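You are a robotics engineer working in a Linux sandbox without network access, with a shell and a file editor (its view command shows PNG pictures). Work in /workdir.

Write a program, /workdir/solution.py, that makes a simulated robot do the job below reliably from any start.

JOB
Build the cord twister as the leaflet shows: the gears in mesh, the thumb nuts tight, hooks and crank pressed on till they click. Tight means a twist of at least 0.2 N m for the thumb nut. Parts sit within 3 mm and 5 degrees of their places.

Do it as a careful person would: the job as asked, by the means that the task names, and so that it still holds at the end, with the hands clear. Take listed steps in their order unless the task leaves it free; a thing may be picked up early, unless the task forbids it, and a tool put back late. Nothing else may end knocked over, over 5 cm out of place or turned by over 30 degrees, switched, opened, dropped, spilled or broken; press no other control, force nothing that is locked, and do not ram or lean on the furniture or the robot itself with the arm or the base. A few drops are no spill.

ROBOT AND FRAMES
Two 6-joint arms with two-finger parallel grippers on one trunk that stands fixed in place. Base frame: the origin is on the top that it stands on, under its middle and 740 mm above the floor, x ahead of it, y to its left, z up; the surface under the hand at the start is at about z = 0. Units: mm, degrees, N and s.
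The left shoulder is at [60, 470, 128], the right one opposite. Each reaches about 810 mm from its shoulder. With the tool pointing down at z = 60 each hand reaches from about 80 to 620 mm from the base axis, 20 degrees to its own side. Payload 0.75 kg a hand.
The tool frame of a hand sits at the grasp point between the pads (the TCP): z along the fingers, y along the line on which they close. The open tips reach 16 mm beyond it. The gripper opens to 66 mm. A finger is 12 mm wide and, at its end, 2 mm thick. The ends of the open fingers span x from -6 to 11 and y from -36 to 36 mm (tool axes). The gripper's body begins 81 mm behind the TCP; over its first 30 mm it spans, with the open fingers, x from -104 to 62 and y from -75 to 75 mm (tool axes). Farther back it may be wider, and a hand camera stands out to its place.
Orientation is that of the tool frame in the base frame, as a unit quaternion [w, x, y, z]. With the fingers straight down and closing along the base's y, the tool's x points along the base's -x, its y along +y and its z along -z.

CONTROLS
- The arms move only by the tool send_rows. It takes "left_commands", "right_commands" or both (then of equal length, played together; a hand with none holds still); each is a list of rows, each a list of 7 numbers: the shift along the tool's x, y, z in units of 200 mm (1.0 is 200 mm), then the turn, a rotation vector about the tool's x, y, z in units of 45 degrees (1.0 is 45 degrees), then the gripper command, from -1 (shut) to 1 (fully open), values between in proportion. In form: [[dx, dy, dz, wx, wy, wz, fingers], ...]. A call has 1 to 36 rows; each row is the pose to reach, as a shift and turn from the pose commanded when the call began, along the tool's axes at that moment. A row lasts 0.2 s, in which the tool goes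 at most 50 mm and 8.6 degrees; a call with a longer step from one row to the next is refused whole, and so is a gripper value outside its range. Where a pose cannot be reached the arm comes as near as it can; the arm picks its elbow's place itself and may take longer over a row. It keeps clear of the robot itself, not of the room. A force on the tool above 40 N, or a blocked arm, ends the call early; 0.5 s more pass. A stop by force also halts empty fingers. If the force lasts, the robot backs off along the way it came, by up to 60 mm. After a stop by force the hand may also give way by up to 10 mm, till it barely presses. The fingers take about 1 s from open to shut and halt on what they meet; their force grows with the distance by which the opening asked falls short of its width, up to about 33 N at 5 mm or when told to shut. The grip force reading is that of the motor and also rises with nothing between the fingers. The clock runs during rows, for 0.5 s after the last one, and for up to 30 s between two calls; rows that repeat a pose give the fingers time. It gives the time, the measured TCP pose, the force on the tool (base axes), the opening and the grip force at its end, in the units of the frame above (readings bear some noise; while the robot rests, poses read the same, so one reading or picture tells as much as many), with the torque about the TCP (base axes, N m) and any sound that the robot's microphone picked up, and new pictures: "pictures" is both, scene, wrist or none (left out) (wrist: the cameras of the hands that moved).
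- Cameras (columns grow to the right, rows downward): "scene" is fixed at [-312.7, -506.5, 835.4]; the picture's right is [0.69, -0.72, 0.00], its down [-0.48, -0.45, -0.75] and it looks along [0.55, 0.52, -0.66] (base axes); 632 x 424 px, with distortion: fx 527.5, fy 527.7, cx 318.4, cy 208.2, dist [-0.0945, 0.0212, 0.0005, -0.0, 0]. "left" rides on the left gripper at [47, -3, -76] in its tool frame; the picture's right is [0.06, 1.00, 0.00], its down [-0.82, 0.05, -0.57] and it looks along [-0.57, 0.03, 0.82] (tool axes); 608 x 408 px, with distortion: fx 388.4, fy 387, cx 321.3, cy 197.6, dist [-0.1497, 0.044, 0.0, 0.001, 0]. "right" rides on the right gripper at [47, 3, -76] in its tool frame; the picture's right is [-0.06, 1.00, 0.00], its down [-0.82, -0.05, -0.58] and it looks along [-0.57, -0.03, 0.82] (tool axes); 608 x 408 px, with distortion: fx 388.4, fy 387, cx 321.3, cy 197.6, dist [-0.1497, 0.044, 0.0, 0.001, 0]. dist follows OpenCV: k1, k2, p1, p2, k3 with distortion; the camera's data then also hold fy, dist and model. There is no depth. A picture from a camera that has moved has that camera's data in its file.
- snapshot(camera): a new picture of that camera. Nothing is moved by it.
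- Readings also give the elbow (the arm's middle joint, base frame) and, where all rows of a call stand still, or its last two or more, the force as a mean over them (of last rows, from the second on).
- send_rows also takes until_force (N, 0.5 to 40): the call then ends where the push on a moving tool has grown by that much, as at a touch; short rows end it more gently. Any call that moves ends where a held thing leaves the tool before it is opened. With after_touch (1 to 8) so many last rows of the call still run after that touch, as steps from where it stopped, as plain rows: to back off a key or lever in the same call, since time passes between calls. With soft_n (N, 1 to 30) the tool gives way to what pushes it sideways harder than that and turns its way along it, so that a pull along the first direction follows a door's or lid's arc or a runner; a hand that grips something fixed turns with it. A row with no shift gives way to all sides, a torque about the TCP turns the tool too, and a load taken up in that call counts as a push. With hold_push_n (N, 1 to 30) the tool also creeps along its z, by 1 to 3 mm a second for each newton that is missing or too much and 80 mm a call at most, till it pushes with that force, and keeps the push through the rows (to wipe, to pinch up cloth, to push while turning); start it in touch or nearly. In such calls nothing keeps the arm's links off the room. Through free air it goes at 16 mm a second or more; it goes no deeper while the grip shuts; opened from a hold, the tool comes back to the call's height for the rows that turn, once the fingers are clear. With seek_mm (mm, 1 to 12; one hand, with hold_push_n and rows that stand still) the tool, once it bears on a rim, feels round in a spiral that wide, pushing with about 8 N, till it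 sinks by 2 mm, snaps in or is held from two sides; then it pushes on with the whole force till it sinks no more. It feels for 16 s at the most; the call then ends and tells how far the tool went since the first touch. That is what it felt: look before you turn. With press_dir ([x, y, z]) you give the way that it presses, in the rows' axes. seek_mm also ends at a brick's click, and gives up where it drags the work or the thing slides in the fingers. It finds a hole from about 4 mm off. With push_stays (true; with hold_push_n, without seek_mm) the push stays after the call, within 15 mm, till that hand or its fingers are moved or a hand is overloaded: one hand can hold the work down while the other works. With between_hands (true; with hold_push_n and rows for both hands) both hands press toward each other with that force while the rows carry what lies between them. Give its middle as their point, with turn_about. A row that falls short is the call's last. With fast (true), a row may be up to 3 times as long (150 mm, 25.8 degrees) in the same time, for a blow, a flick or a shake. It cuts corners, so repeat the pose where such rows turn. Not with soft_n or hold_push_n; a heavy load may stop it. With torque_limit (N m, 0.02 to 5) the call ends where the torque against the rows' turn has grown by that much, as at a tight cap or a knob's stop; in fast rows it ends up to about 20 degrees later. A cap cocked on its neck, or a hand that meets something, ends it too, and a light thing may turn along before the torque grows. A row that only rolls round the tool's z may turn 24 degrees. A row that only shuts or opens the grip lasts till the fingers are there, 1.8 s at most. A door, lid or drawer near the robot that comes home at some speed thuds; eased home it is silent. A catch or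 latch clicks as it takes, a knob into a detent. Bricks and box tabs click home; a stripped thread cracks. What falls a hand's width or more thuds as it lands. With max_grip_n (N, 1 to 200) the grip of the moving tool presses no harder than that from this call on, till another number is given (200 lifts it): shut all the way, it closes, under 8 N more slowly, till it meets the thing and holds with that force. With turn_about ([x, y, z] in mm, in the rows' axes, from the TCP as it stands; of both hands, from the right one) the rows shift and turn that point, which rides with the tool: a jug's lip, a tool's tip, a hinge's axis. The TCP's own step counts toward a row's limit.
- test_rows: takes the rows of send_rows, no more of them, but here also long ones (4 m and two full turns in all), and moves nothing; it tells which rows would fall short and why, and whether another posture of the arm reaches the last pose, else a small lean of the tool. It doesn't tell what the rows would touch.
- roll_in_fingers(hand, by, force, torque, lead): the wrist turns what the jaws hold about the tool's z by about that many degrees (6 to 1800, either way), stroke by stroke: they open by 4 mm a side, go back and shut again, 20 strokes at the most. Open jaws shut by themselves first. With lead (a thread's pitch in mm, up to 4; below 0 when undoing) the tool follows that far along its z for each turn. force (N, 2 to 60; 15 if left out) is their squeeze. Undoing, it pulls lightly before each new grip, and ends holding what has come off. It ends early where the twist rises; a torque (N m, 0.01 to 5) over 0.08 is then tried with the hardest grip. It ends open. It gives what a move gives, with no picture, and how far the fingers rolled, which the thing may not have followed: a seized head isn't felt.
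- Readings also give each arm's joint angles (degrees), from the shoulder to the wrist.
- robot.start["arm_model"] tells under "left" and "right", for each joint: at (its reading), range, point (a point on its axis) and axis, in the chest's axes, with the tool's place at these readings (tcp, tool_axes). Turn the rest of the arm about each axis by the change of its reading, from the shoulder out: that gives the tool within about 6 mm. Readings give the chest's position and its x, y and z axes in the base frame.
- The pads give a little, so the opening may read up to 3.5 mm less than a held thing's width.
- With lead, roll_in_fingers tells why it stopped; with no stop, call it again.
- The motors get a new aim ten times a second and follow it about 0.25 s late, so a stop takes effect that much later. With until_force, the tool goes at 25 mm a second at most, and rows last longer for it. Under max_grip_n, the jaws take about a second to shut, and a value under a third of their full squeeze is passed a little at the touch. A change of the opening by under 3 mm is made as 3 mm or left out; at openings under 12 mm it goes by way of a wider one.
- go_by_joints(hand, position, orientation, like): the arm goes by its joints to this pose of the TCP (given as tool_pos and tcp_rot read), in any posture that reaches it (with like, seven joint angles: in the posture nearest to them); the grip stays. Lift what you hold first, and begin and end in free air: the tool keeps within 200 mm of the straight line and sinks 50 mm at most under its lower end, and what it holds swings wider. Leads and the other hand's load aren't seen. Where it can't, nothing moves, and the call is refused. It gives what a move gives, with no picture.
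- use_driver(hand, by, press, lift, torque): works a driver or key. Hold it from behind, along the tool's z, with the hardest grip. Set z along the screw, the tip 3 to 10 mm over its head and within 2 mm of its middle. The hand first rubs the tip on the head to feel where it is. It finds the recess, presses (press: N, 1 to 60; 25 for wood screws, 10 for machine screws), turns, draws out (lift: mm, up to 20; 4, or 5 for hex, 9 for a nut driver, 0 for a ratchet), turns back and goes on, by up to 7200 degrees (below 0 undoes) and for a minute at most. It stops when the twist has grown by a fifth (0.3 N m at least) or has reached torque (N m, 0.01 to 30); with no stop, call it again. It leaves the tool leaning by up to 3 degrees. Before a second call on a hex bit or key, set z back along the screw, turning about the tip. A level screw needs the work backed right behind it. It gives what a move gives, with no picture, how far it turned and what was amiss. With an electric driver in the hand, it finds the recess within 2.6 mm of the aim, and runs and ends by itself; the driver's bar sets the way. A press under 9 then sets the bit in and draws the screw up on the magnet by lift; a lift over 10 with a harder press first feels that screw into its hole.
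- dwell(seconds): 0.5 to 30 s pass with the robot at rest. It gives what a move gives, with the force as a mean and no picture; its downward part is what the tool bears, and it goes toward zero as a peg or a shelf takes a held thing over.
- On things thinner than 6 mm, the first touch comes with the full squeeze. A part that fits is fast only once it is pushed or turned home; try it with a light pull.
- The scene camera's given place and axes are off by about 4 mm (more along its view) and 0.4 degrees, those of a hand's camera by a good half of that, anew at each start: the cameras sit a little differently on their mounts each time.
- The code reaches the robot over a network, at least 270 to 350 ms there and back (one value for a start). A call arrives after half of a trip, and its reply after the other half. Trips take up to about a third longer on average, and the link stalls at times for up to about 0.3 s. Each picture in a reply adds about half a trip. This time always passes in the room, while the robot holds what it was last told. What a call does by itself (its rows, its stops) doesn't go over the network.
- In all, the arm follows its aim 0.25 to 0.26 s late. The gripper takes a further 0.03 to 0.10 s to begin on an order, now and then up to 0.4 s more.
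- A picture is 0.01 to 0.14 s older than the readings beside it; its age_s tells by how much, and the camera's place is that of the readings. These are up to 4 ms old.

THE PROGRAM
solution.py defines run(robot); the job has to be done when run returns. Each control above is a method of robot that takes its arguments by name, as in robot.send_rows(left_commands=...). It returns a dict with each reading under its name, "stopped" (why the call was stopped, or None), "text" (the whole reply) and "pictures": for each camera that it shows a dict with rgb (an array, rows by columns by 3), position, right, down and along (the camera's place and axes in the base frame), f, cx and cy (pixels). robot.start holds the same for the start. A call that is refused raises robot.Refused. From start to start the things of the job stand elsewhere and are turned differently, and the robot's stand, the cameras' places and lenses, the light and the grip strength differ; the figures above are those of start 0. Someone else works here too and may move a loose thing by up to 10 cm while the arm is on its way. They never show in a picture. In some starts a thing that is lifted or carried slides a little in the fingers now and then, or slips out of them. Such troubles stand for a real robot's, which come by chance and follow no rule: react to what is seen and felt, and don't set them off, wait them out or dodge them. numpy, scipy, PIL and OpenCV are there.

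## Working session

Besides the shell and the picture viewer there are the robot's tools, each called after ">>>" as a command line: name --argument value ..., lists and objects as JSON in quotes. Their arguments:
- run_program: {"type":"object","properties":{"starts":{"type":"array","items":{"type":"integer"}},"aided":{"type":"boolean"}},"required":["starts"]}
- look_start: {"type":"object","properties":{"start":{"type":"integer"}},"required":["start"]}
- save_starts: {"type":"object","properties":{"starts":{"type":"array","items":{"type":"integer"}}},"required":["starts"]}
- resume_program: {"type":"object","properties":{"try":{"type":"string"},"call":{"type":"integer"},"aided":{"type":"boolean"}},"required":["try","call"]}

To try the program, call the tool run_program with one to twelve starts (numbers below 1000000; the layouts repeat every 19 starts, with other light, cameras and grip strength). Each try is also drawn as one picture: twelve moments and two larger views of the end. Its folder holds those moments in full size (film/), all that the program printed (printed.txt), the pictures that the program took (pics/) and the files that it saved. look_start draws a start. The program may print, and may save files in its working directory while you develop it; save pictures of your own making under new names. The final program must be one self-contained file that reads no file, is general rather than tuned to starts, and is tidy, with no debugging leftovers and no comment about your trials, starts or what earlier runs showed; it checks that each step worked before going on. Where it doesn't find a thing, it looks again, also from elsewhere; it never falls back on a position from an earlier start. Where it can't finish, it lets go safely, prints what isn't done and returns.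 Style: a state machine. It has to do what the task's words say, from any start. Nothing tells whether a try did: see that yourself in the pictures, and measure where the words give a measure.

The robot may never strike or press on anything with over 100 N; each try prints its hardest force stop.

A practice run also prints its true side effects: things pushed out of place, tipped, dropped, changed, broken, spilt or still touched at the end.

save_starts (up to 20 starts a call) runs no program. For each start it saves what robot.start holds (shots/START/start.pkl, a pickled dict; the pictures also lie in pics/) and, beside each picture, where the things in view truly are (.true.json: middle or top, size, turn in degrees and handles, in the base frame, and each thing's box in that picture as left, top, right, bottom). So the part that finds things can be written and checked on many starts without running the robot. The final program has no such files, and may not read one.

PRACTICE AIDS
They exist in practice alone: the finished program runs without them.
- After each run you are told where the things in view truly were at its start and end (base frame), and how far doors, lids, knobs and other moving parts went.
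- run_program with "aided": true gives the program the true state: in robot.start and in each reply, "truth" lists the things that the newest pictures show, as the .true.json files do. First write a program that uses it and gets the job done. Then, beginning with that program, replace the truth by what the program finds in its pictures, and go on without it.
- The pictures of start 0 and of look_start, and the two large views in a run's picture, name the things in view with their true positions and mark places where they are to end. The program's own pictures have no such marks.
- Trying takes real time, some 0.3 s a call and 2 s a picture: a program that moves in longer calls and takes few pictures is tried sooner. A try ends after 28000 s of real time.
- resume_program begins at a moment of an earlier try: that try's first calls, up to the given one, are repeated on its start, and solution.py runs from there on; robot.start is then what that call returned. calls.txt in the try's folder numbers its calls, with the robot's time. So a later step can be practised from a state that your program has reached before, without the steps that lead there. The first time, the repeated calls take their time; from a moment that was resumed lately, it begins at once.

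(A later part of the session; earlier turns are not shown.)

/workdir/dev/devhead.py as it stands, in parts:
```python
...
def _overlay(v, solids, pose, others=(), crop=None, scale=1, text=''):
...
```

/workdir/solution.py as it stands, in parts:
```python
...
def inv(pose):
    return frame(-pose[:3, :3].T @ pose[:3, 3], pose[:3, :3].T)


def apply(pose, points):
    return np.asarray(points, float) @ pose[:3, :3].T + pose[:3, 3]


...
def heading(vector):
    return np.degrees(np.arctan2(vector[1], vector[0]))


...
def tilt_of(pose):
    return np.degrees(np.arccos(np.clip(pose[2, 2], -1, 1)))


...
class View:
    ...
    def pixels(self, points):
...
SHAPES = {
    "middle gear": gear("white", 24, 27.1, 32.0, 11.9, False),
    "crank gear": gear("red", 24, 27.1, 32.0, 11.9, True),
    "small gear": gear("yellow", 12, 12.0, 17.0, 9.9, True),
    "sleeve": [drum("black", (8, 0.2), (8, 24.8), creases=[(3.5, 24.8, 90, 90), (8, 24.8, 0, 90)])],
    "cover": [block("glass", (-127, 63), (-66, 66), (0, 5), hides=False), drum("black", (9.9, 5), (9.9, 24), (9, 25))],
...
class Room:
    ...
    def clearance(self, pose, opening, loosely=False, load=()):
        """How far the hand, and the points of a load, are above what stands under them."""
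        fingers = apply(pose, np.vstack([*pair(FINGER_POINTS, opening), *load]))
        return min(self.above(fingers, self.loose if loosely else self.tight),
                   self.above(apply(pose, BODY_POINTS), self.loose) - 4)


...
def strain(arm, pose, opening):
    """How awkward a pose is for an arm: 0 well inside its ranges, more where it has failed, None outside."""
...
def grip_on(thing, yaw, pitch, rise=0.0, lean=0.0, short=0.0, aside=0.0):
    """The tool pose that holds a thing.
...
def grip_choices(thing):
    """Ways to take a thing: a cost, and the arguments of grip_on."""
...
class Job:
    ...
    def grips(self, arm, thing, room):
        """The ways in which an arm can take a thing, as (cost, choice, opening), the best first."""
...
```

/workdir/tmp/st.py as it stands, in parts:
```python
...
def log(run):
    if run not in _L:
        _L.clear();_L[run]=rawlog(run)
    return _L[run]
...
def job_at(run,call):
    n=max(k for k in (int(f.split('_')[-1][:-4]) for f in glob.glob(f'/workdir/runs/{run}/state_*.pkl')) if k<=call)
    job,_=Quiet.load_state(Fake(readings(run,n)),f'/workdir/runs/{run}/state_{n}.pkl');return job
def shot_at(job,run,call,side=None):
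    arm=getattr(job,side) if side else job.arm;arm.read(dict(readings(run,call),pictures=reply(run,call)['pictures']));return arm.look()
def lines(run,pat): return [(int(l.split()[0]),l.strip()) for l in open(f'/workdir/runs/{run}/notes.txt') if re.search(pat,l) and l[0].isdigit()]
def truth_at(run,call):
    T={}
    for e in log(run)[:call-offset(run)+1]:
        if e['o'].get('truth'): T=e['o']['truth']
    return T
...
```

>>> run_program --starts '[130,131,132,133,134,135,136,137,138,139,140,141]' --aided false

```text
start 130: the program ran to its end; ended at 1688 s after 699 calls; force stops 0; side effects: none; picture: runs/040_start130/film.png
truly, at the start (base frame, mm): twister base middle [315.0, 140.0, 29.0], turned -90.0 degrees; middle gear middle [170.0, 318.0, 11.0], turned 124.0 degrees; crank gear middle [339.0, 296.0, 21.0], turned 4.0 degrees; small gear middle [381.0, 427.0, 21.0], turned 141.0 degrees; spacer sleeve middle [443.0, 136.0, 13.0], turned -40.0 degrees; small gear middle [259.0, 461.0, 21.0], turned 5.0 degrees; spacer sleeve middle [109.0, 209.0, 13.0], turned -33.0 degrees; small gear middle [258.0, 328.0, 21.0], turned 165.0 degrees; spacer sleeve middle [274.0, 543.0, 13.0], turned 83.0 degrees; cover plate middle [176.0, -120.0, 13.0], turned -141.0 degrees; thumb nut middle [458.0, 86.0, 7.0], turned -103.0 degrees; cord hook middle [417.0, -78.0, 16.0], turned -167.0 degrees; thumb nut middle [123.0, 143.0, 7.0], turned 56.0 degrees; cord hook middle [358.0, -172.0, 8.0], turned -7.0 degrees; thumb nut middle [202.0, 186.0, 7.0], turned 110.0 degrees; cord hook middle [466.0, 31.0, 8.0], turned 174.0 degrees
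truly, at the end (base frame, mm): twister base middle [314.0, 141.0, 29.0], turned -90.0 degrees; middle gear middle [315.0, 116.0, 24.0], turned 121.0 degrees; crank gear middle [314.0, 176.0, 34.0], turned -8.0 degrees; small gear middle [275.0, 138.0, 34.0], turned 104.0 degrees; spacer sleeve middle [263.0, 82.0, 24.0], turned -26.0 degrees; small gear middle [353.0, 138.0, 34.0], turned -46.0 degrees; spacer sleeve middle [314.0, 229.0, 24.0], turned -3.0 degrees; small gear middle [314.0, 70.0, 34.0], turned 134.0 degrees; spacer sleeve middle [367.0, 83.0, 24.0], turned 15.0 degrees; cover plate middle [315.0, 148.0, 49.0], turned -90.0 degrees; thumb nut middle [262.0, 82.0, 48.0], turned -112.0 degrees; cord hook middle [353.0, 138.0, 67.0], turned -137.0 degrees; thumb nut middle [366.0, 83.0, 48.0], turned 54.0 degrees; cord hook middle [275.0, 138.0, 67.0], turned 89.0 degrees; thumb nut middle [314.0, 229.0, 48.0], turned 82.0 degrees; cord hook middle [314.0, 70.0, 67.0], turned -88.0 degrees
Step 18, put_down: stopped in row 6 (right hand): the held thing left the tool; the commanded pose is now the measured one
The cord twister is built.

start 131: the program ran to its end; ended at 1933 s after 837 calls; force stops 0; side effects: none; picture: runs/040_start131/film.png
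truly, at the start (base frame, mm): twister base middle [315.0, 90.0, 29.0], turned -90.0 degrees; middle gear middle [481.0, 407.0, 11.0], turned 172.0 degrees; crank gear middle [106.0, 142.0, 21.0], turned -77.0 degrees; small gear middle [446.0, 325.0, 21.0], turned -104.0 degrees; spacer sleeve middle [92.0, 313.0, 13.0], turned -135.0 degrees; small gear middle [321.0, 266.0, 21.0], turned -123.0 degrees; spacer sleeve middle [362.0, 357.0, 13.0], turned 174.0 degrees; small gear middle [293.0, 427.0, 21.0], turned -125.0 degrees; spacer sleeve middle [436.0, 166.0, 13.0], turned 92.0 degrees; cover plate middle [151.0, -197.0, 13.0], turned 88.0 degrees; thumb nut middle [173.0, 273.0, 7.0], turned -171.0 degrees; cord hook middle [509.0, -226.0, 8.0], turned 23.0 degrees; thumb nut middle [194.0, 346.0, 7.0], turned 81.0 degrees; cord hook middle [465.0, -138.0, 8.0], turned 170.0 degrees; thumb nut middle [311.0, -59.0, 7.0], turned -176.0 degrees; cord hook middle [424.0, -37.0, 8.0], turned -118.0 degrees
truly, at the end (base frame, mm): twister base middle [314.0, 91.0, 29.0], turned -91.0 degrees; middle gear middle [315.0, 66.0, 24.0], turned 17.0 degrees; crank gear middle [315.0, 126.0, 34.0], turned -54.0 degrees; small gear middle [275.0, 89.0, 34.0], turned 14.0 degrees; spacer sleeve middle [366.0, 33.0, 24.0], turned -109.0 degrees; small gear middle [314.0, 20.0, 34.0], turned -143.0 degrees; spacer sleeve middle [316.0, 179.0, 24.0], turned 145.0 degrees; small gear middle [354.0, 88.0, 34.0], turned -172.0 degrees; spacer sleeve middle [262.0, 33.0, 24.0], turned 121.0 degrees; cover plate middle [315.0, 98.0, 49.0], turned -91.0 degrees; thumb nut middle [366.0, 32.0, 48.0], turned 157.0 degrees; cord hook middle [275.0, 89.0, 67.0], turned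 -164.0 degrees; thumb nut middle [315.0, 179.0, 48.0], turned 38.0 degrees; cord hook middle [354.0, 88.0, 67.0], turned 135.0 degrees; thumb nut middle [262.0, 33.0, 48.0], turned 158.0 degrees; cord hook middle [314.0, 21.0, 67.0], turned 120.0 degrees
Step 5, insert: the small gear does not go on
Step 11, insert: the nut does not go on
Step 16, put_down: the hook has turned in the fingers
The cord twister is built.

start 132: the program ran to its end; ended at 1902 s after 853 calls; force stops 0; side effects: none; picture: runs/040_start132/film.png
truly, at the start (base frame, mm): twister base middle [354.0, 216.0, 29.0], turned -178.0 degrees; middle gear middle [359.0, 379.0, 11.0], turned -6.0 degrees; crank gear middle [301.0, 612.0, 21.0], turned -71.0 degrees; small gear middle [138.0, 68.0, 21.0], turned -161.0 degrees; spacer sleeve middle [129.0, 210.0, 13.0], turned -33.0 degrees; small gear middle [455.0, 632.0, 21.0], turned -78.0 degrees; spacer sleeve middle [309.0, 474.0, 13.0], turned 42.0 degrees; small gear middle [432.0, 337.0, 21.0], turned 73.0 degrees; spacer sleeve middle [444.0, 464.0, 13.0], turned -151.0 degrees; cover plate middle [265.0, -12.0, 13.0], turned 89.0 degrees; thumb nut middle [510.0, 523.0, 7.0], turned -28.0 degrees; cord hook middle [303.0, 379.0, 8.0], turned 9.0 degrees; thumb nut middle [208.0, 399.0, 7.0], turned 83.0 degrees; cord hook middle [447.0, 44.0, 8.0], turned -167.0 degrees; thumb nut middle [54.0, 151.0, 7.0], turned 96.0 degrees; cord hook middle [488.0, -106.0, 8.0], turned -82.0 degrees
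truly, at the end (base frame, mm): twister base middle [354.0, 216.0, 29.0], turned -179.0 degrees; middle gear middle [329.0, 216.0, 24.0], turned -28.0 degrees; crank gear middle [389.0, 217.0, 34.0], turned -142.0 degrees; small gear middle [352.0, 177.0, 34.0], turned -133.0 degrees; spacer sleeve middle [297.0, 163.0, 24.0], turned -19.0 degrees; small gear middle [351.0, 256.0, 34.0], turned -135.0 degrees; spacer sleeve middle [442.0, 218.0, 24.0], turned -31.0 degrees; small gear middle [284.0, 215.0, 34.0], turned 135.0 degrees; spacer sleeve middle [295.0, 267.0, 24.0], turned 159.0 degrees; cover plate middle [360.0, 217.0, 49.0], turned -179.0 degrees; thumb nut middle [295.0, 267.0, 48.0], turned -93.0 degrees; cord hook middle [283.0, 215.0, 67.0], turned 134.0 degrees; thumb nut middle [442.0, 218.0, 48.0], turned 16.0 degrees; cord hook middle [352.0, 177.0, 67.0], turned 153.0 degrees; thumb nut middle [297.0, 163.0, 48.0], turned 100.0 degrees; cord hook middle [351.0, 256.0, 67.0], turned 151.0 degrees
Step 16, insert: the hook does not go on
The cord twister is built.

start 133: the program ran to its end; ended at 1757 s after 775 calls; force stops 0; side effects: none; picture: runs/040_start133/film.png
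truly, at the start (base frame, mm): twister base middle [315.0, 140.0, 29.0], turned -90.0 degrees; middle gear middle [382.0, 505.0, 11.0], turned 144.0 degrees; crank gear middle [150.0, 177.0, 21.0], turned -100.0 degrees; small gear middle [263.0, 445.0, 21.0], turned -137.0 degrees; spacer sleeve middle [252.0, 291.0, 13.0], turned 146.0 degrees; small gear middle [441.0, 153.0, 21.0], turned -147.0 degrees; spacer sleeve middle [228.0, 523.0, 13.0], turned -180.0 degrees; small gear middle [430.0, 321.0, 21.0], turned 6.0 degrees; spacer sleeve middle [147.0, 348.0, 13.0], turned 149.0 degrees; cover plate middle [150.0, -105.0, 13.0], turned -5.0 degrees; thumb nut middle [433.0, 89.0, 7.0], turned 26.0 degrees; cord hook middle [472.0, -211.0, 8.0], turned 113.0 degrees; thumb nut middle [360.0, 341.0, 7.0], turned -108.0 degrees; cord hook middle [53.0, 90.0, 8.0], turned 35.0 degrees; thumb nut middle [312.0, -213.0, 7.0], turned 123.0 degrees; cord hook middle [295.0, -59.0, 8.0], turned -78.0 degrees
truly, at the end (base frame, mm): twister base middle [313.0, 142.0, 29.0], turned -91.0 degrees; middle gear middle [313.0, 116.0, 24.0], turned 89.0 degrees; crank gear middle [314.0, 177.0, 34.0], turned -69.0 degrees; small gear middle [312.0, 71.0, 34.0], turned 164.0 degrees; spacer sleeve middle [314.0, 230.0, 24.0], turned 154.0 degrees; small gear middle [274.0, 139.0, 34.0], turned -106.0 degrees; spacer sleeve middle [260.0, 85.0, 24.0], turned 96.0 degrees; small gear middle [353.0, 139.0, 34.0], turned 44.0 degrees; spacer sleeve middle [364.0, 83.0, 24.0], turned 143.0 degrees; cover plate middle [314.0, 148.0, 49.0], turned -91.0 degrees; thumb nut middle [364.0, 83.0, 48.0], turned 20.0 degrees; cord hook middle [274.0, 140.0, 67.0], turned 103.0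 degrees; thumb nut middle [314.0, 230.0, 48.0], turned -145.0 degrees; cord hook middle [313.0, 71.0, 67.0], turned -28.0 degrees; thumb nut middle [260.0, 84.0, 48.0], turned 53.0 degrees; cord hook middle [353.0, 139.0, 67.0], turned 84.0 degrees
Step 16, put_down: stopped in row 5 (left hand): the held thing left the tool; the commanded pose is now the measured one
Step 18, put_down: the hook has turned in the fingers
Step 19, insert: the crank does not go on
The cord twister is built.

start 134: the program ran to its end; ended at 1724 s after 735 calls; force stops 0; side effects: none; picture: runs/040_start134/film.png
truly, at the start (base frame, mm): twister base middle [315.0, 140.0, 29.0], turned -90.0 degrees; middle gear middle [314.0, 379.0, 11.0], turned 88.0 degrees; crank gear middle [59.0, 316.0, 21.0], turned -66.0 degrees; small gear middle [399.0, 341.0, 21.0], turned 156.0 degrees; spacer sleeve middle [367.0, 455.0, 13.0], turned 164.0 degrees; small gear middle [316.0, 295.0, 21.0], turned -73.0 degrees; spacer sleeve middle [409.0, 402.0, 13.0], turned -33.0 degrees; small gear middle [233.0, 327.0, 21.0], turned 132.0 degrees; spacer sleeve middle [203.0, 468.0, 13.0], turned -29.0 degrees; cover plate middle [257.0, -96.0, 13.0], turned -91.0 degrees; thumb nut middle [203.0, 112.0, 7.0], turned -74.0 degrees; cord hook middle [497.0, -135.0, 8.0], turned -32.0 degrees; thumb nut middle [464.0, 171.0, 7.0], turned -29.0 degrees; cord hook middle [141.0, 46.0, 8.0], turned -127.0 degrees; thumb nut middle [439.0, 37.0, 7.0], turned 49.0 degrees; cord hook middle [469.0, -67.0, 8.0], turned 56.0 degrees
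truly, at the end (base frame, mm): twister base middle [315.0, 140.0, 29.0], turned -90.0 degrees; middle gear middle [315.0, 115.0, 24.0], turned 45.0 degrees; crank gear middle [315.0, 175.0, 34.0], turned -23.0 degrees; small gear middle [275.0, 138.0, 34.0], turned 102.0 degrees; spacer sleeve middle [263.0, 82.0, 24.0], turned 98.0 degrees; small gear middle [354.0, 137.0, 34.0], turned -44.0 degrees; spacer sleeve middle [367.0, 82.0, 24.0], turned -72.0 degrees; small gear middle [314.0, 69.0, 34.0], turned 133.0 degrees; spacer sleeve middle [315.0, 228.0, 24.0], turned -73.0 degrees; cover plate middle [315.0, 147.0, 49.0], turned -90.0 degrees; thumb nut middle [315.0, 228.0, 48.0], turned -99.0 degrees; cord hook middle [275.0, 137.0, 67.0], turned -149.0 degrees; thumb nut middle [367.0, 82.0, 48.0], turned -9.0 degrees; cord hook middle [314.0, 69.0, 67.0], turned -92.0 degrees; thumb nut middle [263.0, 82.0, 48.0], turned 26.0 degrees; cord hook middle [354.0, 137.0, 67.0], turned -119.0 degrees
Step 19, grasp: the crank has moved
The cord twister is built.

start 135: the program ran to its end; ended at 1844 s after 762 calls; force stops 0; side effects: none; picture: runs/040_start135/film.png
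truly, at the start (base frame, mm): twister base middle [317.0, 149.0, 29.0], turned -107.0 degrees; middle gear middle [363.0, 489.0, 11.0], turned -108.0 degrees; crank gear middle [40.0, 275.0, 21.0], turned 130.0 degrees; small gear middle [201.0, 469.0, 21.0], turned 76.0 degrees; spacer sleeve middle [191.0, 191.0, 13.0], turned 152.0 degrees; small gear middle [167.0, 133.0, 21.0], turned -96.0 degrees; spacer sleeve middle [385.0, 301.0, 13.0], turned 134.0 degrees; small gear middle [283.0, 421.0, 21.0], turned -56.0 degrees; spacer sleeve middle [120.0, 231.0, 13.0], turned -177.0 degrees; cover plate middle [157.0, -194.0, 13.0], turned 178.0 degrees; thumb nut middle [94.0, 60.0, 7.0], turned -64.0 degrees; cord hook middle [447.0, 49.0, 8.0], turned -130.0 degrees; thumb nut middle [166.0, 240.0, 7.0], turned -139.0 degrees; cord hook middle [246.0, -11.0, 8.0], turned -158.0 degrees; thumb nut middle [259.0, 313.0, 7.0], turned 50.0 degrees; cord hook middle [355.0, -13.0, 9.0], turned 50.0 degrees
truly, at the end (base frame, mm): twister base middle [316.0, 150.0, 29.0], turned -106.0 degrees; middle gear middle [309.0, 126.0, 24.0], turned -166.0 degrees; crank gear middle [326.0, 184.0, 34.0], turned 171.0 degrees; small gear middle [353.0, 137.0, 34.0], turned 28.0 degrees; spacer sleeve middle [350.0, 80.0, 24.0], turned 146.0 degrees; small gear middle [277.0, 159.0, 34.0], turned -63.0 degrees; spacer sleeve middle [341.0, 235.0, 24.0], turned 66.0 degrees; small gear middle [296.0, 83.0, 34.0], turned -92.0 degrees; spacer sleeve middle [250.0, 109.0, 24.0], turned -173.0 degrees; cover plate middle [318.0, 157.0, 49.0], turned -106.0 degrees; thumb nut middle [250.0, 109.0, 48.0], turned 170.0 degrees; cord hook middle [296.0, 83.0, 67.0], turned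 88.0 degrees; thumb nut middle [350.0, 80.0, 48.0], turned -171.0 degrees; cord hook middle [353.0, 136.0, 67.0], turned -91.0 degrees; thumb nut middle [341.0, 235.0, 48.0], turned 34.0 degrees; cord hook middle [277.0, 159.0, 67.0], turned -153.0 degrees
Step 18, locate: the hook is not where it was
The cord twister is built.

start 136: the program ran to its end; ended at 1748 s after 759 calls; force stops 0; side effects: none; picture: runs/040_start136/film.png
truly, at the start (base frame, mm): twister base middle [272.0, 140.0, 29.0], turned -85.0 degrees; middle gear middle [222.0, 508.0, 11.0], turned -104.0 degrees; crank gear middle [211.0, 410.0, 21.0], turned 64.0 degrees; small gear middle [461.0, 243.0, 21.0], turned 106.0 degrees; spacer sleeve middle [454.0, 6.0, 13.0], turned -75.0 degrees; small gear middle [409.0, 539.0, 21.0], turned -161.0 degrees; spacer sleeve middle [282.0, 404.0, 13.0], turned -16.0 degrees; small gear middle [449.0, 306.0, 21.0], turned 15.0 degrees; spacer sleeve middle [396.0, 320.0, 13.0], turned 67.0 degrees; cover plate middle [194.0, -160.0, 13.0], turned 61.0 degrees; thumb nut middle [286.0, 354.0, 7.0], turned -171.0 degrees; cord hook middle [410.0, -144.0, 6.0], turned 2.0 degrees; thumb nut middle [387.0, 255.0, 7.0], turned 79.0 degrees; cord hook middle [428.0, 66.0, 8.0], turned -159.0 degrees; thumb nut middle [122.0, 27.0, 7.0], turned -167.0 degrees; cord hook middle [452.0, 149.0, 8.0], turned 34.0 degrees
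truly, at the end (base frame, mm): twister base middle [272.0, 141.0, 29.0], turned -85.0 degrees; middle gear middle [274.0, 116.0, 24.0], turned -175.0 degrees; crank gear middle [269.0, 176.0, 34.0], turned 28.0 degrees; small gear middle [311.0, 142.0, 34.0], turned -161.0 degrees; spacer sleeve middle [224.0, 78.0, 24.0], turned -97.0 degrees; small gear middle [233.0, 134.0, 34.0], turned 140.0 degrees; spacer sleeve middle [263.0, 229.0, 24.0], turned -56.0 degrees; small gear middle [278.0, 71.0, 34.0], turned 21.0 degrees; spacer sleeve middle [329.0, 87.0, 24.0], turned 29.0 degrees; cover plate middle [271.0, 148.0, 49.0], turned -85.0 degrees; thumb nut middle [263.0, 228.0, 48.0], turned 148.0 degrees; cord hook middle [233.0, 134.0, 67.0], turned -145.0 degrees; thumb nut middle [329.0, 88.0, 48.0], turned 31.0 degrees; cord hook middle [311.0, 141.0, 67.0], turned -143.0 degrees; thumb nut middle [225.0, 78.0, 48.0], turned 164.0 degrees; cord hook middle [278.0, 71.0, 67.0], turned -158.0 degrees
Step 18, put_down: the hook has turned in the fingers
The cord twister is built.

start 137: the program ran to its end; ended at 1710 s after 729 calls; force stops 0; side effects: none; picture: runs/040_start137/film.png
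truly, at the start (base frame, mm): twister base middle [335.0, 126.0, 29.0], turned -90.0 degrees; middle gear middle [229.0, 328.0, 11.0], turned -178.0 degrees; crank gear middle [473.0, 423.0, 21.0], turned 99.0 degrees; small gear middle [247.0, 473.0, 21.0], turned -166.0 degrees; spacer sleeve middle [370.0, 272.0, 13.0], turned -10.0 degrees; small gear middle [323.0, 510.0, 21.0], turned -133.0 degrees; spacer sleeve middle [295.0, 400.0, 13.0], turned -7.0 degrees; small gear middle [141.0, 133.0, 21.0], turned 128.0 degrees; spacer sleeve middle [162.0, 198.0, 13.0], turned 58.0 degrees; cover plate middle [139.0, -72.0, 13.0], turned 87.0 degrees; thumb nut middle [221.0, 99.0, 7.0], turned -115.0 degrees; cord hook middle [299.0, -53.0, 8.0], turned -120.0 degrees; thumb nut middle [131.0, 245.0, 7.0], turned -135.0 degrees; cord hook middle [523.0, -109.0, 8.0], turned 158.0 degrees; thumb nut middle [83.0, 327.0, 7.0], turned 164.0 degrees; cord hook middle [306.0, -104.0, 8.0], turned -176.0 degrees
truly, at the end (base frame, mm): twister base middle [335.0, 126.0, 29.0], turned -90.0 degrees; middle gear middle [335.0, 101.0, 24.0], turned 179.0 degrees; crank gear middle [335.0, 161.0, 34.0], turned 69.0 degrees; small gear middle [335.0, 56.0, 34.0], turned 137.0 degrees; spacer sleeve middle [387.0, 68.0, 24.0], turned -21.0 degrees; small gear middle [374.0, 124.0, 34.0], turned -166.0 degrees; spacer sleeve middle [335.0, 215.0, 24.0], turned -37.0 degrees; small gear middle [296.0, 124.0, 34.0], turned 137.0 degrees; spacer sleeve middle [282.0, 68.0, 24.0], turned 73.0 degrees; cover plate middle [335.0, 133.0, 49.0], turned -90.0 degrees; thumb nut middle [283.0, 68.0, 48.0], turned -151.0 degrees; cord hook middle [335.0, 56.0, 67.0], turned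 88.0 degrees; thumb nut middle [335.0, 214.0, 48.0], turned -140.0 degrees; cord hook middle [296.0, 124.0, 67.0], turned 151.0 degrees; thumb nut middle [387.0, 68.0, 48.0], turned 114.0 degrees; cord hook middle [374.0, 124.0, 67.0], turned 91.0 degrees
Step 7, insert: the sleeve does not go on
The cord twister is built.

start 138: the program ran to its end; ended at 1823 s after 775 calls; force stops 0; side effects: none; picture: runs/040_start138/film.png
truly, at the start (base frame, mm): twister base middle [299.0, 150.0, 29.0], turned -87.0 degrees; middle gear middle [247.0, 372.0, 11.0], turned -152.0 degrees; crank gear middle [359.0, 456.0, 21.0], turned -45.0 degrees; small gear middle [477.0, 381.0, 21.0], turned 63.0 degrees; small gear middle [374.0, 305.0, 21.0], turned 48.0 degrees; spacer sleeve middle [132.0, 325.0, 13.0], turned -9.0 degrees; small gear middle [441.0, 317.0, 21.0], turned -32.0 degrees; spacer sleeve middle [420.0, 251.0, 13.0], turned -36.0 degrees; cover plate middle [200.0, -146.0, 13.0], turned -159.0 degrees; thumb nut middle [72.0, 220.0, 7.0], turned -76.0 degrees; cord hook middle [150.0, 240.0, 8.0], turned 3.0 degrees; thumb nut middle [450.0, 89.0, 7.0], turned 135.0 degrees; cord hook middle [140.0, 145.0, 8.0], turned 113.0 degrees; hand crank middle [244.0, -12.0, 9.0], turned -167.0 degrees; peg board middle [400.0, -100.0, 13.0], turned -90.0 degrees; teal plug middle [182.0, 638.0, 6.0], turned -90.0 degrees
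truly, at the end (base frame, mm): twister base middle [299.0, 150.0, 29.0], turned -87.0 degrees; middle gear middle [300.0, 125.0, 24.0], turned -180.0 degrees; crank gear middle [297.0, 186.0, 34.0], turned -92.0 degrees; small gear middle [260.0, 145.0, 34.0], turned -96.0 degrees; spacer sleeve middle [250.0, 90.0, 24.0], turned -71.0 degrees; small gear middle [303.0, 80.0, 34.0], turned -7.0 degrees; spacer sleeve middle [293.0, 238.0, 24.0], turned 8.0 degrees; small gear middle [338.0, 151.0, 34.0], turned 144.0 degrees; spacer sleeve middle [354.0, 95.0, 24.0], turned 93.0 degrees; cover plate middle [299.0, 157.0, 49.0], turned -87.0 degrees; thumb nut middle [294.0, 238.0, 48.0], turned -7.0 degrees; cord hook middle [260.0, 146.0, 67.0], turned 108.0 degrees; thumb nut middle [354.0, 95.0, 48.0], turned -65.0 degrees; cord hook middle [303.0, 80.0, 67.0], turned 124.0 degrees; thumb nut middle [250.0, 89.0, 48.0], turned 125.0 degrees; cord hook middle [338.0, 151.0, 67.0], turned 89.0 degrees
Step 7, grasp: the sleeve is not where it was
The cord twister is built.

start 139: the program ran to its end; ended at 1826 s after 717 calls; force stops 0; side effects: none; picture: runs/040_start139/film.png
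truly, at the start (base frame, mm): twister base middle [318.0, 92.0, 29.0], turned -87.0 degrees; middle gear middle [132.0, 80.0, 11.0], turned 121.0 degrees; crank gear middle [143.0, 317.0, 21.0], turned 74.0 degrees; small gear middle [288.0, 407.0, 21.0], turned -151.0 degrees; spacer sleeve middle [261.0, 281.0, 13.0], turned -173.0 degrees; small gear middle [115.0, 237.0, 21.0], turned 110.0 degrees; spacer sleeve middle [320.0, 236.0, 13.0], turned 170.0 degrees; small gear middle [391.0, 410.0, 21.0], turned -26.0 degrees; spacer sleeve middle [449.0, 91.0, 13.0], turned 134.0 degrees; cover plate middle [208.0, -183.0, 13.0], turned 52.0 degrees; thumb nut middle [463.0, 220.0, 7.0], turned 50.0 degrees; cord hook middle [343.0, -270.0, 8.0], turned -137.0 degrees; thumb nut middle [425.0, 157.0, 7.0], turned -86.0 degrees; cord hook middle [462.0, 45.0, 8.0], turned -118.0 degrees; thumb nut middle [349.0, 320.0, 7.0], turned 12.0 degrees; hand crank middle [513.0, -150.0, 9.0], turned 171.0 degrees
truly, at the end (base frame, mm): twister base middle [318.0, 92.0, 29.0], turned -88.0 degrees; middle gear middle [319.0, 67.0, 24.0], turned 137.0 degrees; crank gear middle [317.0, 127.0, 34.0], turned 85.0 degrees; small gear middle [321.0, 22.0, 34.0], turned 167.0 degrees; spacer sleeve middle [314.0, 180.0, 24.0], turned 177.0 degrees; small gear middle [279.0, 88.0, 34.0], turned 136.0 degrees; spacer sleeve middle [372.0, 37.0, 24.0], turned 156.0 degrees; small gear middle [357.0, 91.0, 34.0], turned -74.0 degrees; spacer sleeve middle [268.0, 32.0, 24.0], turned 130.0 degrees; cover plate middle [318.0, 99.0, 49.0], turned -88.0 degrees; thumb nut middle [372.0, 36.0, 48.0], turned 131.0 degrees; cord hook middle [357.0, 91.0, 67.0], turned 90.0 degrees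; thumb nut middle [268.0, 32.0, 48.0], turned 175.0 degrees; cord hook middle [321.0, 22.0, 67.0], turned 107.0 degrees; thumb nut middle [314.0, 180.0, 48.0], turned -30.0 degrees; cord hook middle [279.0, 88.0, 67.0], turned 92.0 degrees
Step 3, locate: the small gear is not where it was
Step 16, locate: the hook cannot be looked at
The cord twister is built.

start 140: the program ran to its end; ended at 1953 s after 806 calls; force stops 0; side effects: none; picture: runs/040_start140/film.png
truly, at the start (base frame, mm): twister base middle [311.0, 89.0, 29.0], turned -88.0 degrees; middle gear middle [285.0, 470.0, 11.0], turned 167.0 degrees; crank gear middle [162.0, 295.0, 21.0], turned -104.0 degrees; small gear middle [575.0, 339.0, 21.0], turned 120.0 degrees; spacer sleeve middle [259.0, 306.0, 13.0], turned 169.0 degrees; small gear middle [379.0, 305.0, 21.0], turned -110.0 degrees; spacer sleeve middle [476.0, 279.0, 13.0], turned -72.0 degrees; small gear middle [383.0, 245.0, 21.0], turned 166.0 degrees; spacer sleeve middle [467.0, 186.0, 13.0], turned 129.0 degrees; cover plate middle [193.0, -159.0, 13.0], turned 143.0 degrees; thumb nut middle [91.0, 200.0, 7.0], turned 84.0 degrees; cord hook middle [437.0, 97.0, 8.0], turned -54.0 degrees; thumb nut middle [310.0, 283.0, 7.0], turned -179.0 degrees; cord hook middle [503.0, -235.0, 8.0], turned 153.0 degrees; thumb nut middle [198.0, 13.0, 7.0], turned -123.0 degrees; cord hook middle [340.0, -286.0, 8.0], turned 159.0 degrees
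truly, at the end (base frame, mm): twister base middle [311.0, 89.0, 29.0], turned -88.0 degrees; middle gear middle [312.0, 64.0, 24.0], turned 109.0 degrees; crank gear middle [310.0, 124.0, 34.0], turned -97.0 degrees; small gear middle [272.0, 86.0, 34.0], turned 71.0 degrees; spacer sleeve middle [309.0, 177.0, 24.0], turned 153.0 degrees; small gear middle [313.0, 19.0, 34.0], turned -142.0 degrees; spacer sleeve middle [364.0, 33.0, 24.0], turned -172.0 degrees; small gear middle [351.0, 88.0, 34.0], turned -168.0 degrees; spacer sleeve middle [260.0, 30.0, 24.0], turned 157.0 degrees; cover plate middle [310.0, 96.0, 49.0], turned -88.0 degrees; thumb nut middle [365.0, 33.0, 48.0], turned 70.0 degrees; cord hook middle [313.0, 19.0, 67.0], turned -114.0 degrees; thumb nut middle [308.0, 177.0, 48.0], turned 34.0 degrees; cord hook middle [350.0, 89.0, 67.0], turned 138.0 degrees; thumb nut middle [261.0, 30.0, 48.0], turned -138.0 degrees; cord hook middle [271.0, 85.0, 67.0], turned -149.0 degrees
Step 11, carry: the base is not where it was
The cord twister is built.

start 141: the program ran to its end; ended at 1737 s after 731 calls; force stops 0; side effects: none; picture: runs/040_start141/film.png
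truly, at the start (base frame, mm): twister base middle [291.0, 143.0, 29.0], turned -87.0 degrees; middle gear middle [433.0, 100.0, 11.0], turned 91.0 degrees; crank gear middle [562.0, 411.0, 21.0], turned -55.0 degrees; small gear middle [281.0, 391.0, 21.0], turned 58.0 degrees; spacer sleeve middle [127.0, 365.0, 13.0], turned 129.0 degrees; small gear middle [410.0, 431.0, 21.0], turned 123.0 degrees; spacer sleeve middle [462.0, 341.0, 13.0], turned 159.0 degrees; small gear middle [214.0, 489.0, 21.0], turned 162.0 degrees; spacer sleeve middle [214.0, 337.0, 13.0], turned 53.0 degrees; cover plate middle [272.0, -121.0, 13.0], turned -83.0 degrees; thumb nut middle [67.0, 155.0, 7.0], turned 68.0 degrees; cord hook middle [416.0, 209.0, 8.0], turned -4.0 degrees; thumb nut middle [120.0, 114.0, 7.0], turned 123.0 degrees; cord hook middle [151.0, -10.0, 8.0], turned 90.0 degrees; thumb nut middle [175.0, 277.0, 7.0], turned 4.0 degrees; cord hook middle [76.0, -28.0, 8.0], turned 165.0 degrees
truly, at the end (base frame, mm): twister base middle [286.0, 146.0, 29.0], turned -89.0 degrees; middle gear middle [287.0, 121.0, 24.0], turned 92.0 degrees; crank gear middle [286.0, 181.0, 34.0], turned -112.0 degrees; small gear middle [287.0, 75.0, 34.0], turned -15.0 degrees; spacer sleeve middle [339.0, 90.0, 24.0], turned 173.0 degrees; small gear middle [247.0, 143.0, 34.0], turned 76.0 degrees; spacer sleeve middle [235.0, 87.0, 24.0], turned 115.0 degrees; small gear middle [325.0, 144.0, 34.0], turned 106.0 degrees; spacer sleeve middle [284.0, 234.0, 24.0], turned 33.0 degrees; cover plate middle [286.0, 152.0, 49.0], turned -89.0 degrees; thumb nut middle [235.0, 87.0, 48.0], turned 68.0 degrees; cord hook middle [287.0, 75.0, 67.0], turned -136.0 degrees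; thumb nut middle [339.0, 89.0, 48.0], turned 118.0 degrees; cord hook middle [325.0, 144.0, 67.0], turned -86.0 degrees; thumb nut middle [284.0, 234.0, 48.0], turned -6.0 degrees; cord hook middle [247.0, 142.0, 67.0], turned -136.0 degrees
The cord twister is built.
```

```bash
cd /workdir; ls runs/040_start130 runs/040_start130/film; ls runs/040_start130/pics | wc -l; tail -12 runs/040_start130/calls.txt | cut -c1-260; grep -c -i -E "click|snap" runs/040_start130/calls.txt
```

```text
runs/040_start130:
calls.txt
film
film.png
pics
printed.txt
solution.py

runs/040_start130/film:
00_0s.png
01_47s.png
02_110s.png
03_168s.png
04_271s.png
05_382s.png
06_584s.png
07_808s.png
08_1001s.png
09_1183s.png
10_1461s.png
11_1688s.png
332
688 1667.4 s send_rows
689 1668.9 s send_rows
690 1670.3 s send_rows
691 1671.6 s send_rows
692 1672.8 s send_rows
693 1674.1 s send_rows
694 1675.4 s send_rows
695 1676.6 s send_rows
696 1677.9 s send_rows
697 1679.5 s send_rows
698 1682.4 s send_rows
699 1687.4 s send_rows
0
```

View /workdir/runs/040_start133/film.png

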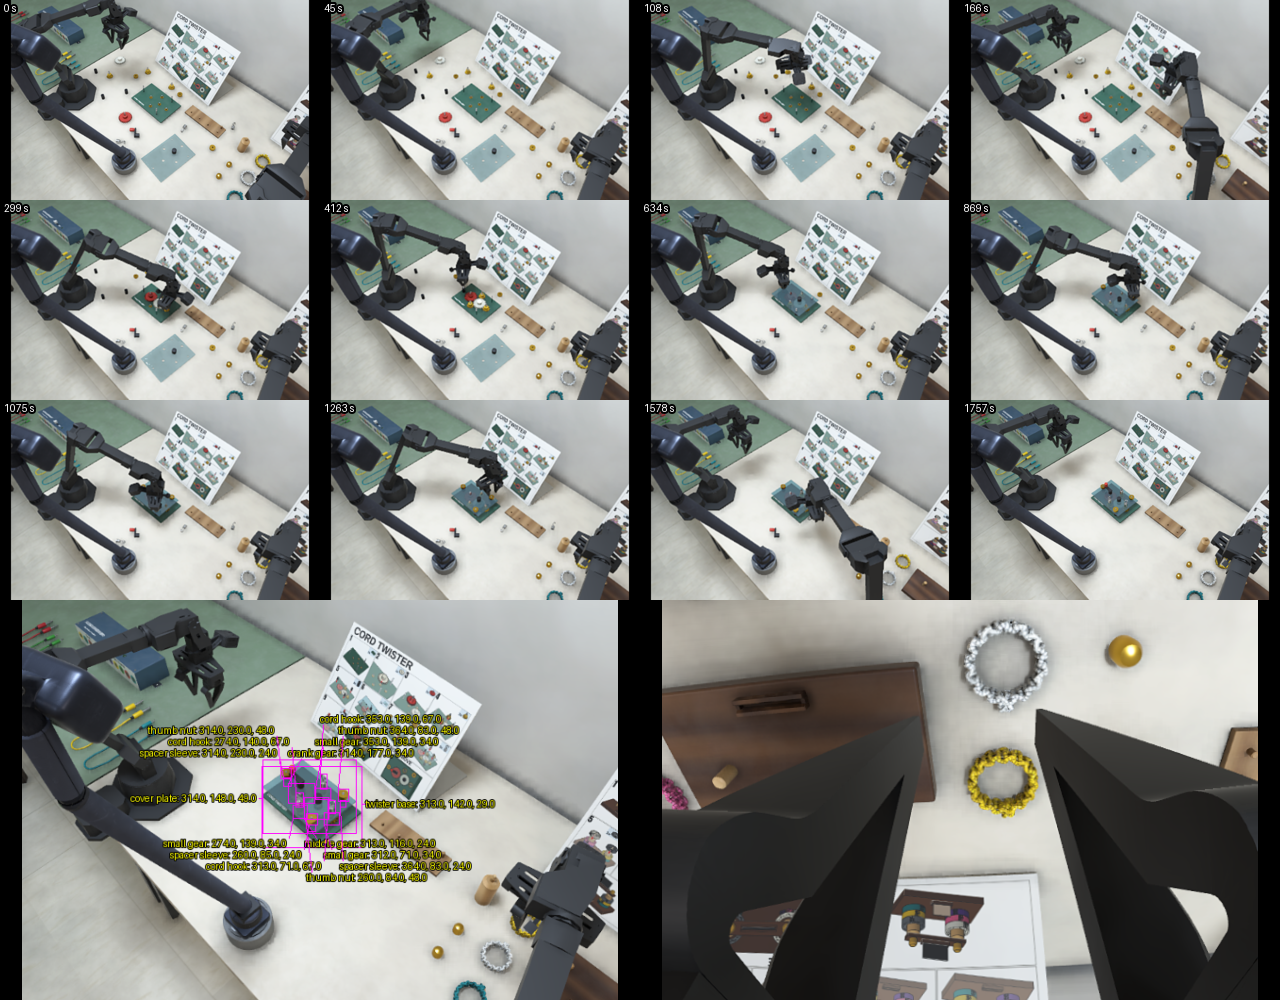

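```bash
cd /workdir && ls runs/040_start130/pics | tail -4 && python3 - <<'EOF'
import cv2,glob,numpy as np
ims=[]
for s in range(130,142):
    f=sorted(glob.glob(f'runs/040_start{s}/pics/*left.png'))[-1]
    im=cv2.imread(f)[::-1,::-1].copy()
    im=im[70:330,130:470]; im=cv2.resize(im,None,fx=1.35,fy=1.35,interpolation=cv2.INTER_CUBIC)
    cv2.putText(im,str(s),(4,20),0,0.7,(255,0,255),2); ims.append(im)
cv2.imwrite('tmp/a.png',np.vstack([np.hstack(ims[i:i+3]) for i in range(0,12,3)]))
EOF
```

```text
746_left.json
746_left.png
757_left.json
757_left.png
```

View /workdir/tmp/a.png

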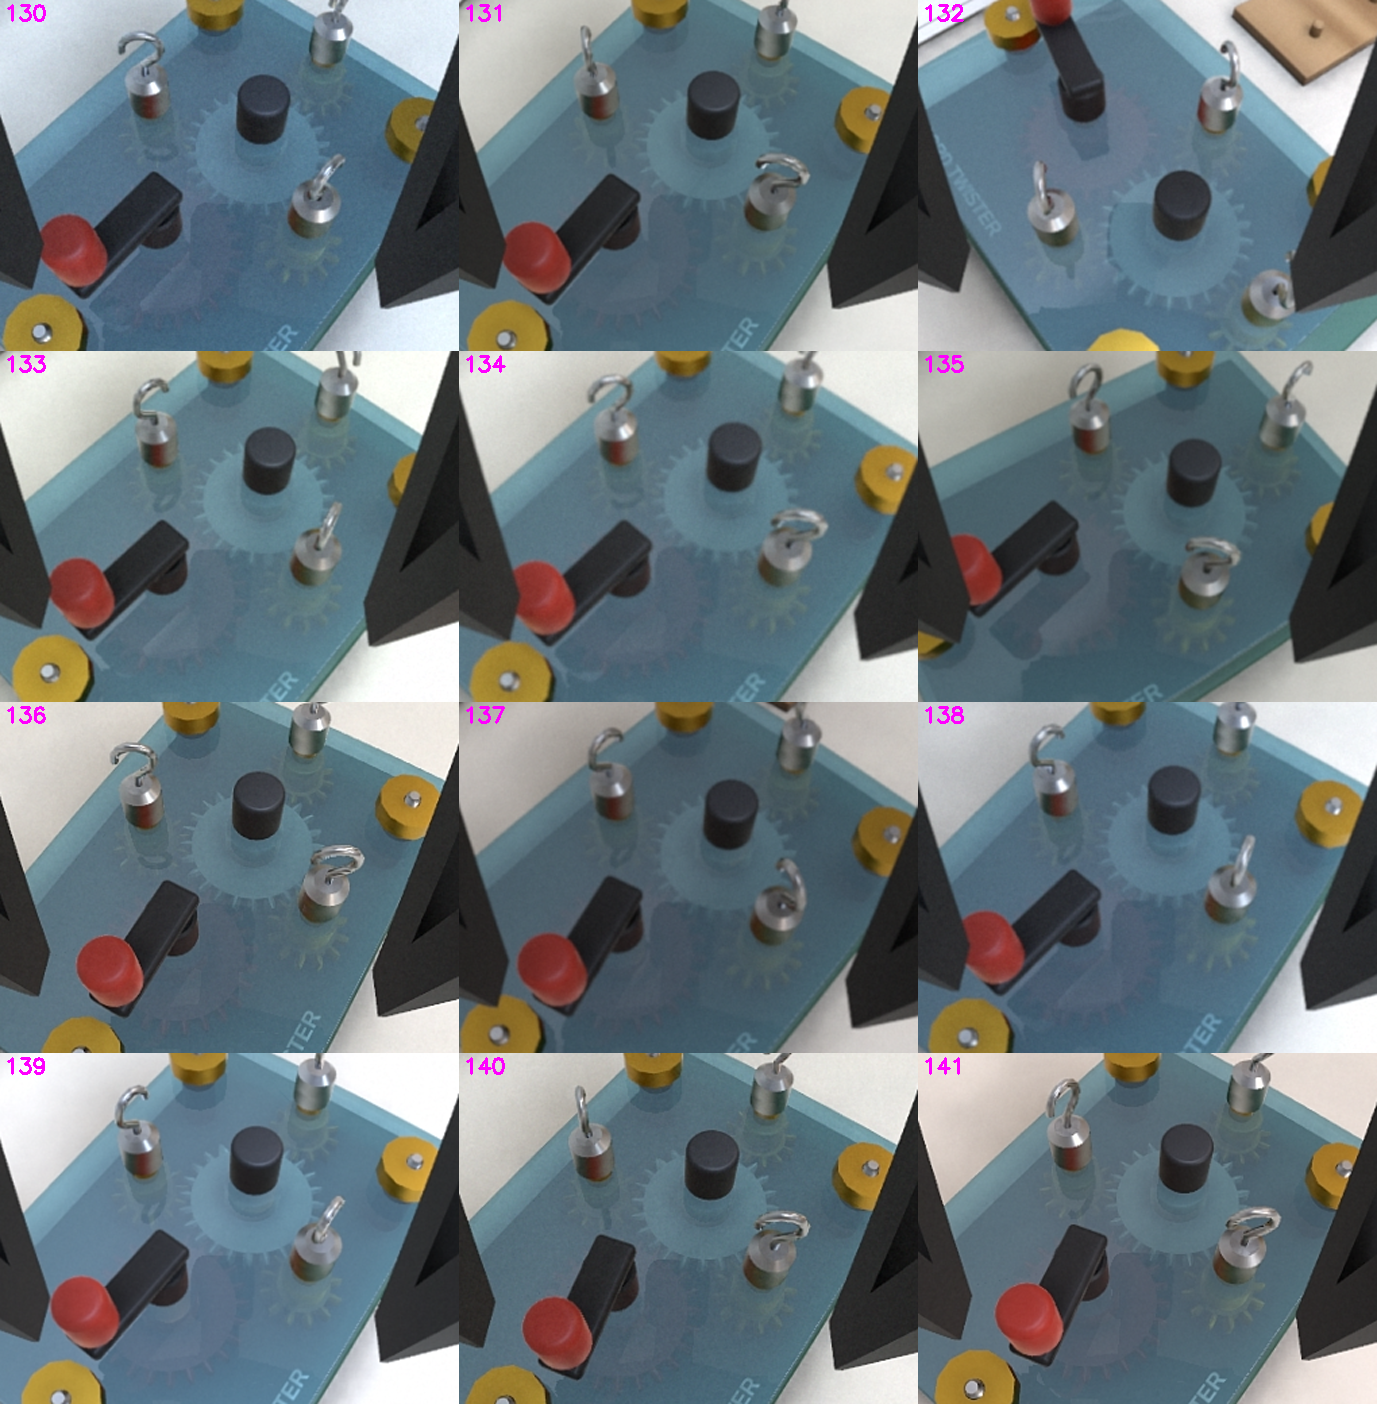

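```bash
cd /workdir && cp solution.py tmp/final_040.py && cp -r src tmp/src_040 && export PYTHONPATH=$PYTHONPATH:.:tmp && cat > tmp/hk.py <<'EOF'
from st import *
ims=[]
for s in (96,101,110,121,105):
    run=f'039_start{s}'
    c=lines(run,'cannot be taken')[0][0]
    j=job_at(run,c);p=j.part;rel=inv(j.base)@p.pose
    print(run,c,'rel',apply(inv(j.base),p.middle).round(1),'bore head %.0f tilt %.0f'%(heading(rel[:,2]),tilt_of(rel)),'loop x',rel[:3,0].round(2),'built',[k.kind[0] for k in j.built][9:])
    T=[t for t in truth_at(run,c) if 'hook' in t['name']] if isinstance(truth_at(run,c),list) else truth_at(run,c)
    print('   ',[(np.round(apply(inv(j.base),t.get('middle',[0,0,0]))).tolist()) for t in T])
    room=j.room();res=[]
    for arm in (j.left,j.right):
        best=[]
        for cost,*ch in grip_choices(p):
            tool=grip_on(p,*ch);st=strain(arm,tool,30)
            if st is not None: best.append((room.clearance(tool,21),ch))
        best.sort(key=lambda b:-b[0]);print('   ',arm.side,len(best),[(round(float(b[0]),1),np.round(b[1]).tolist()) for b in best[:2]], 'grips',len(j.grips(arm,p,room)))
    k=max(k for k in range(1,c+1) if log(run)[k]['o'].get('pictures'))
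    sh=shot_at(j,run,k,list(log(run)[k]['o']['pictures'])[0]);ims.append(_overlay(sh,SHAPES['hook'],p.pose,text=run) if 0 else None)
    im=np.clip(sh.image,0,255).astype(np.uint8);u=sh.pixels(p.middle).astype(int);cv2.circle(im,tuple(map(int,u)),28,(255,0,255),1);ims[-1]=im[::-1,::-1,::-1]
ims.append(ims[0]*0)
cv2.imwrite('tmp/a.png',np.vstack([np.hstack(ims[i:i+2]) for i in (0,2,4)]))
EOF
python3 tmp/hk.py; python3 - <<'EOF'
import numpy as np
# middle gear (x,y,yaw), then crank gear and small gears, from the true end poses
R={130:[(315,116,121),(314,176,-8),(275,138,104),(353,138,-46),(314,70,134)],
131:[(315,66,17),(315,126,-54),(275,89,14),(314,20,-143),(354,88,-172)],
132:[(329,216,-28),(389,217,-142),(352,177,-133),(351,256,-135),(284,215,135)],
133:[(313,116,89),(314,177,-69),(312,71,164),(274,139,-106),(353,139,44)],
134:[(315,115,45),(315,175,-23),(275,138,102),(354,137,-44),(314,69,133)],
135:[(309,126,-166),(326,184,171),(353,137,28),(277,159,-63),(296,83,-92)],
136:[(274,116,-175),(269,176,28),(311,142,-161),(233,134,140),(278,71,21)],
137:[(335,101,179),(335,161,69),(335,56,137),(374,124,-166),(296,124,137)],
138:[(300,125,-180),(297,186,-92),(260,145,-96),(303,80,-7),(338,151,144)],
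139:[(319,67,137),(317,127,85),(321,22,167),(279,88,136),(357,91,-74)],
140:[(312,64,109),(310,124,-97),(272,86,71),(313,19,-142),(351,88,-168)],
141:[(287,121,92),(286,181,-112),(287,75,-15),(247,143,76),(325,144,106)]}
for s,g in R.items():
    m=g[0];out=[]
    for i,o in enumerate(g[1:]):
        c=np.degrees(np.arctan2(o[1]-m[1],o[0]-m[0]));p=15 if i==0 else 30
        out.append(round(((m[2]-c)/15+(o[2]-c-180)/p)%1,2))
    print(s,[float(x) for x in out])
EOF
```

```text
039_start96 840 rel [ 354.4 -176.1    8.6] bore head 156 tilt 91 loop x [ 0.4   0.92 -0.02] built ['n', 'n', 'n', 'h', 'h']
    [[136.0, -313.0, 0.0], [136.0, -313.0, 0.0], [136.0, -313.0, 0.0]]
    left 29 [(8.2, [0.0, -35.0, 5.0, 0.0, -27.0, -30.0]), (8.1, [180.0, 35.0, 5.0, 0.0, -27.0, -30.0])] grips 20
    right 107 [(8.2, [0.0, -35.0, 5.0, 0.0, -27.0, -30.0]), (8.2, [0.0, 0.0, 5.0, 0.0, -27.0, -30.0])] grips 91
039_start101 666 rel [ -3.7 199.4   8.5] bore head -172 tilt 86 loop x [-0.14  0.68 -0.72] built ['n', 'n', 'n', 'h']
    [[74.0, -320.0, 0.0], [74.0, -320.0, 0.0], [74.0, -320.0, 0.0]]
    left 38 [(-18.1, [0, -20, 4, -28, 0, 0]), (-18.1, [180, 20, 4, -28, 0, 0])] grips 0
    right 2 [(-31.9, [0, 35, 4, -28, 0, 0]), (-87.4, [180, -35, 4, -28, 0, 0])] grips 0
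039_start110 801 rel [34.1 16.3 48.9] bore head 136 tilt 90 loop x [-0.42 -0.44 -0.79] built ['n', 'n', 'n', 'h']
    [[135.0, -285.0, 0.0], [135.0, -285.0, 0.0], [135.0, -285.0, 0.0]]
    left 73 [(-7.8, [0, 20, 4, 28, 0, 0]), (-7.8, [180, -20, 4, 28, 0, 0])] grips 0
    right 27 [(-7.8, [0, 20, 4, 28, 0, 0]), (-8.9, [0, 0, 4, 28, 0, 0])] grips 0
039_start121 701 rel [ 23.1 -20.7  48.2] bore head -162 tilt 90 loop x [-0.23  0.73  0.64] built ['n', 'n', 'n', 'h']
    [[85.0, -315.0, 0.0], [85.0, -315.0, 0.0], [85.0, -315.0, 0.0]]
    left 48 [(-9.7, [0, 0, 4, -28, 0, 0]), (-9.7, [0, -20, 4, -28, 0, 0])] grips 0
    right 37 [(-8.8, [0, 20, 4, -28, 0, 0]), (-9.7, [0, 0, 4, -28, 0, 0])] grips 0
039_start105 619 rel [209.6 -91.9   8. ] bore head 97 tilt 87 loop x [-0.64 -0.12  0.76] built ['n', 'n', 'n']
    [[-311.0, -53.0, 0.0], [-311.0, -53.0, 0.0], [-311.0, -53.0, 0.0]]
    left 17 [(-27.7, [180, 20, 4, -28, 0, 0]), (-28.5, [0, -20, 4, -28, 0, 0])] grips 0
    right 18 [(-28.5, [0, 0, 4, -28, 0, 0]), (-28.5, [0, 20, 4, -28, 0, 0])] grips 0
130 [0.41, 0.41, 0.53, 0.66]
131 [0.53, 0.59, 0.49, 0.46]
132 [0.54, 0.65, 0.51, 0.51]
133 [0.46, 0.53, 0.45, 0.41]
134 [0.47, 0.39, 0.59, 0.56]
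135 [0.51, 0.46, 0.42, 0.55]
136 [0.56, 0.46, 0.37, 0.53]
137 [0.53, 0.5, 0.35, 0.55]
138 [0.49, 0.46, 0.39, 0.36]
139 [0.55, 0.45, 0.44, 0.44]
140 [0.55, 0.51, 0.41, 0.51]
141 [0.54, 0.63, 0.55, 0.55]
```

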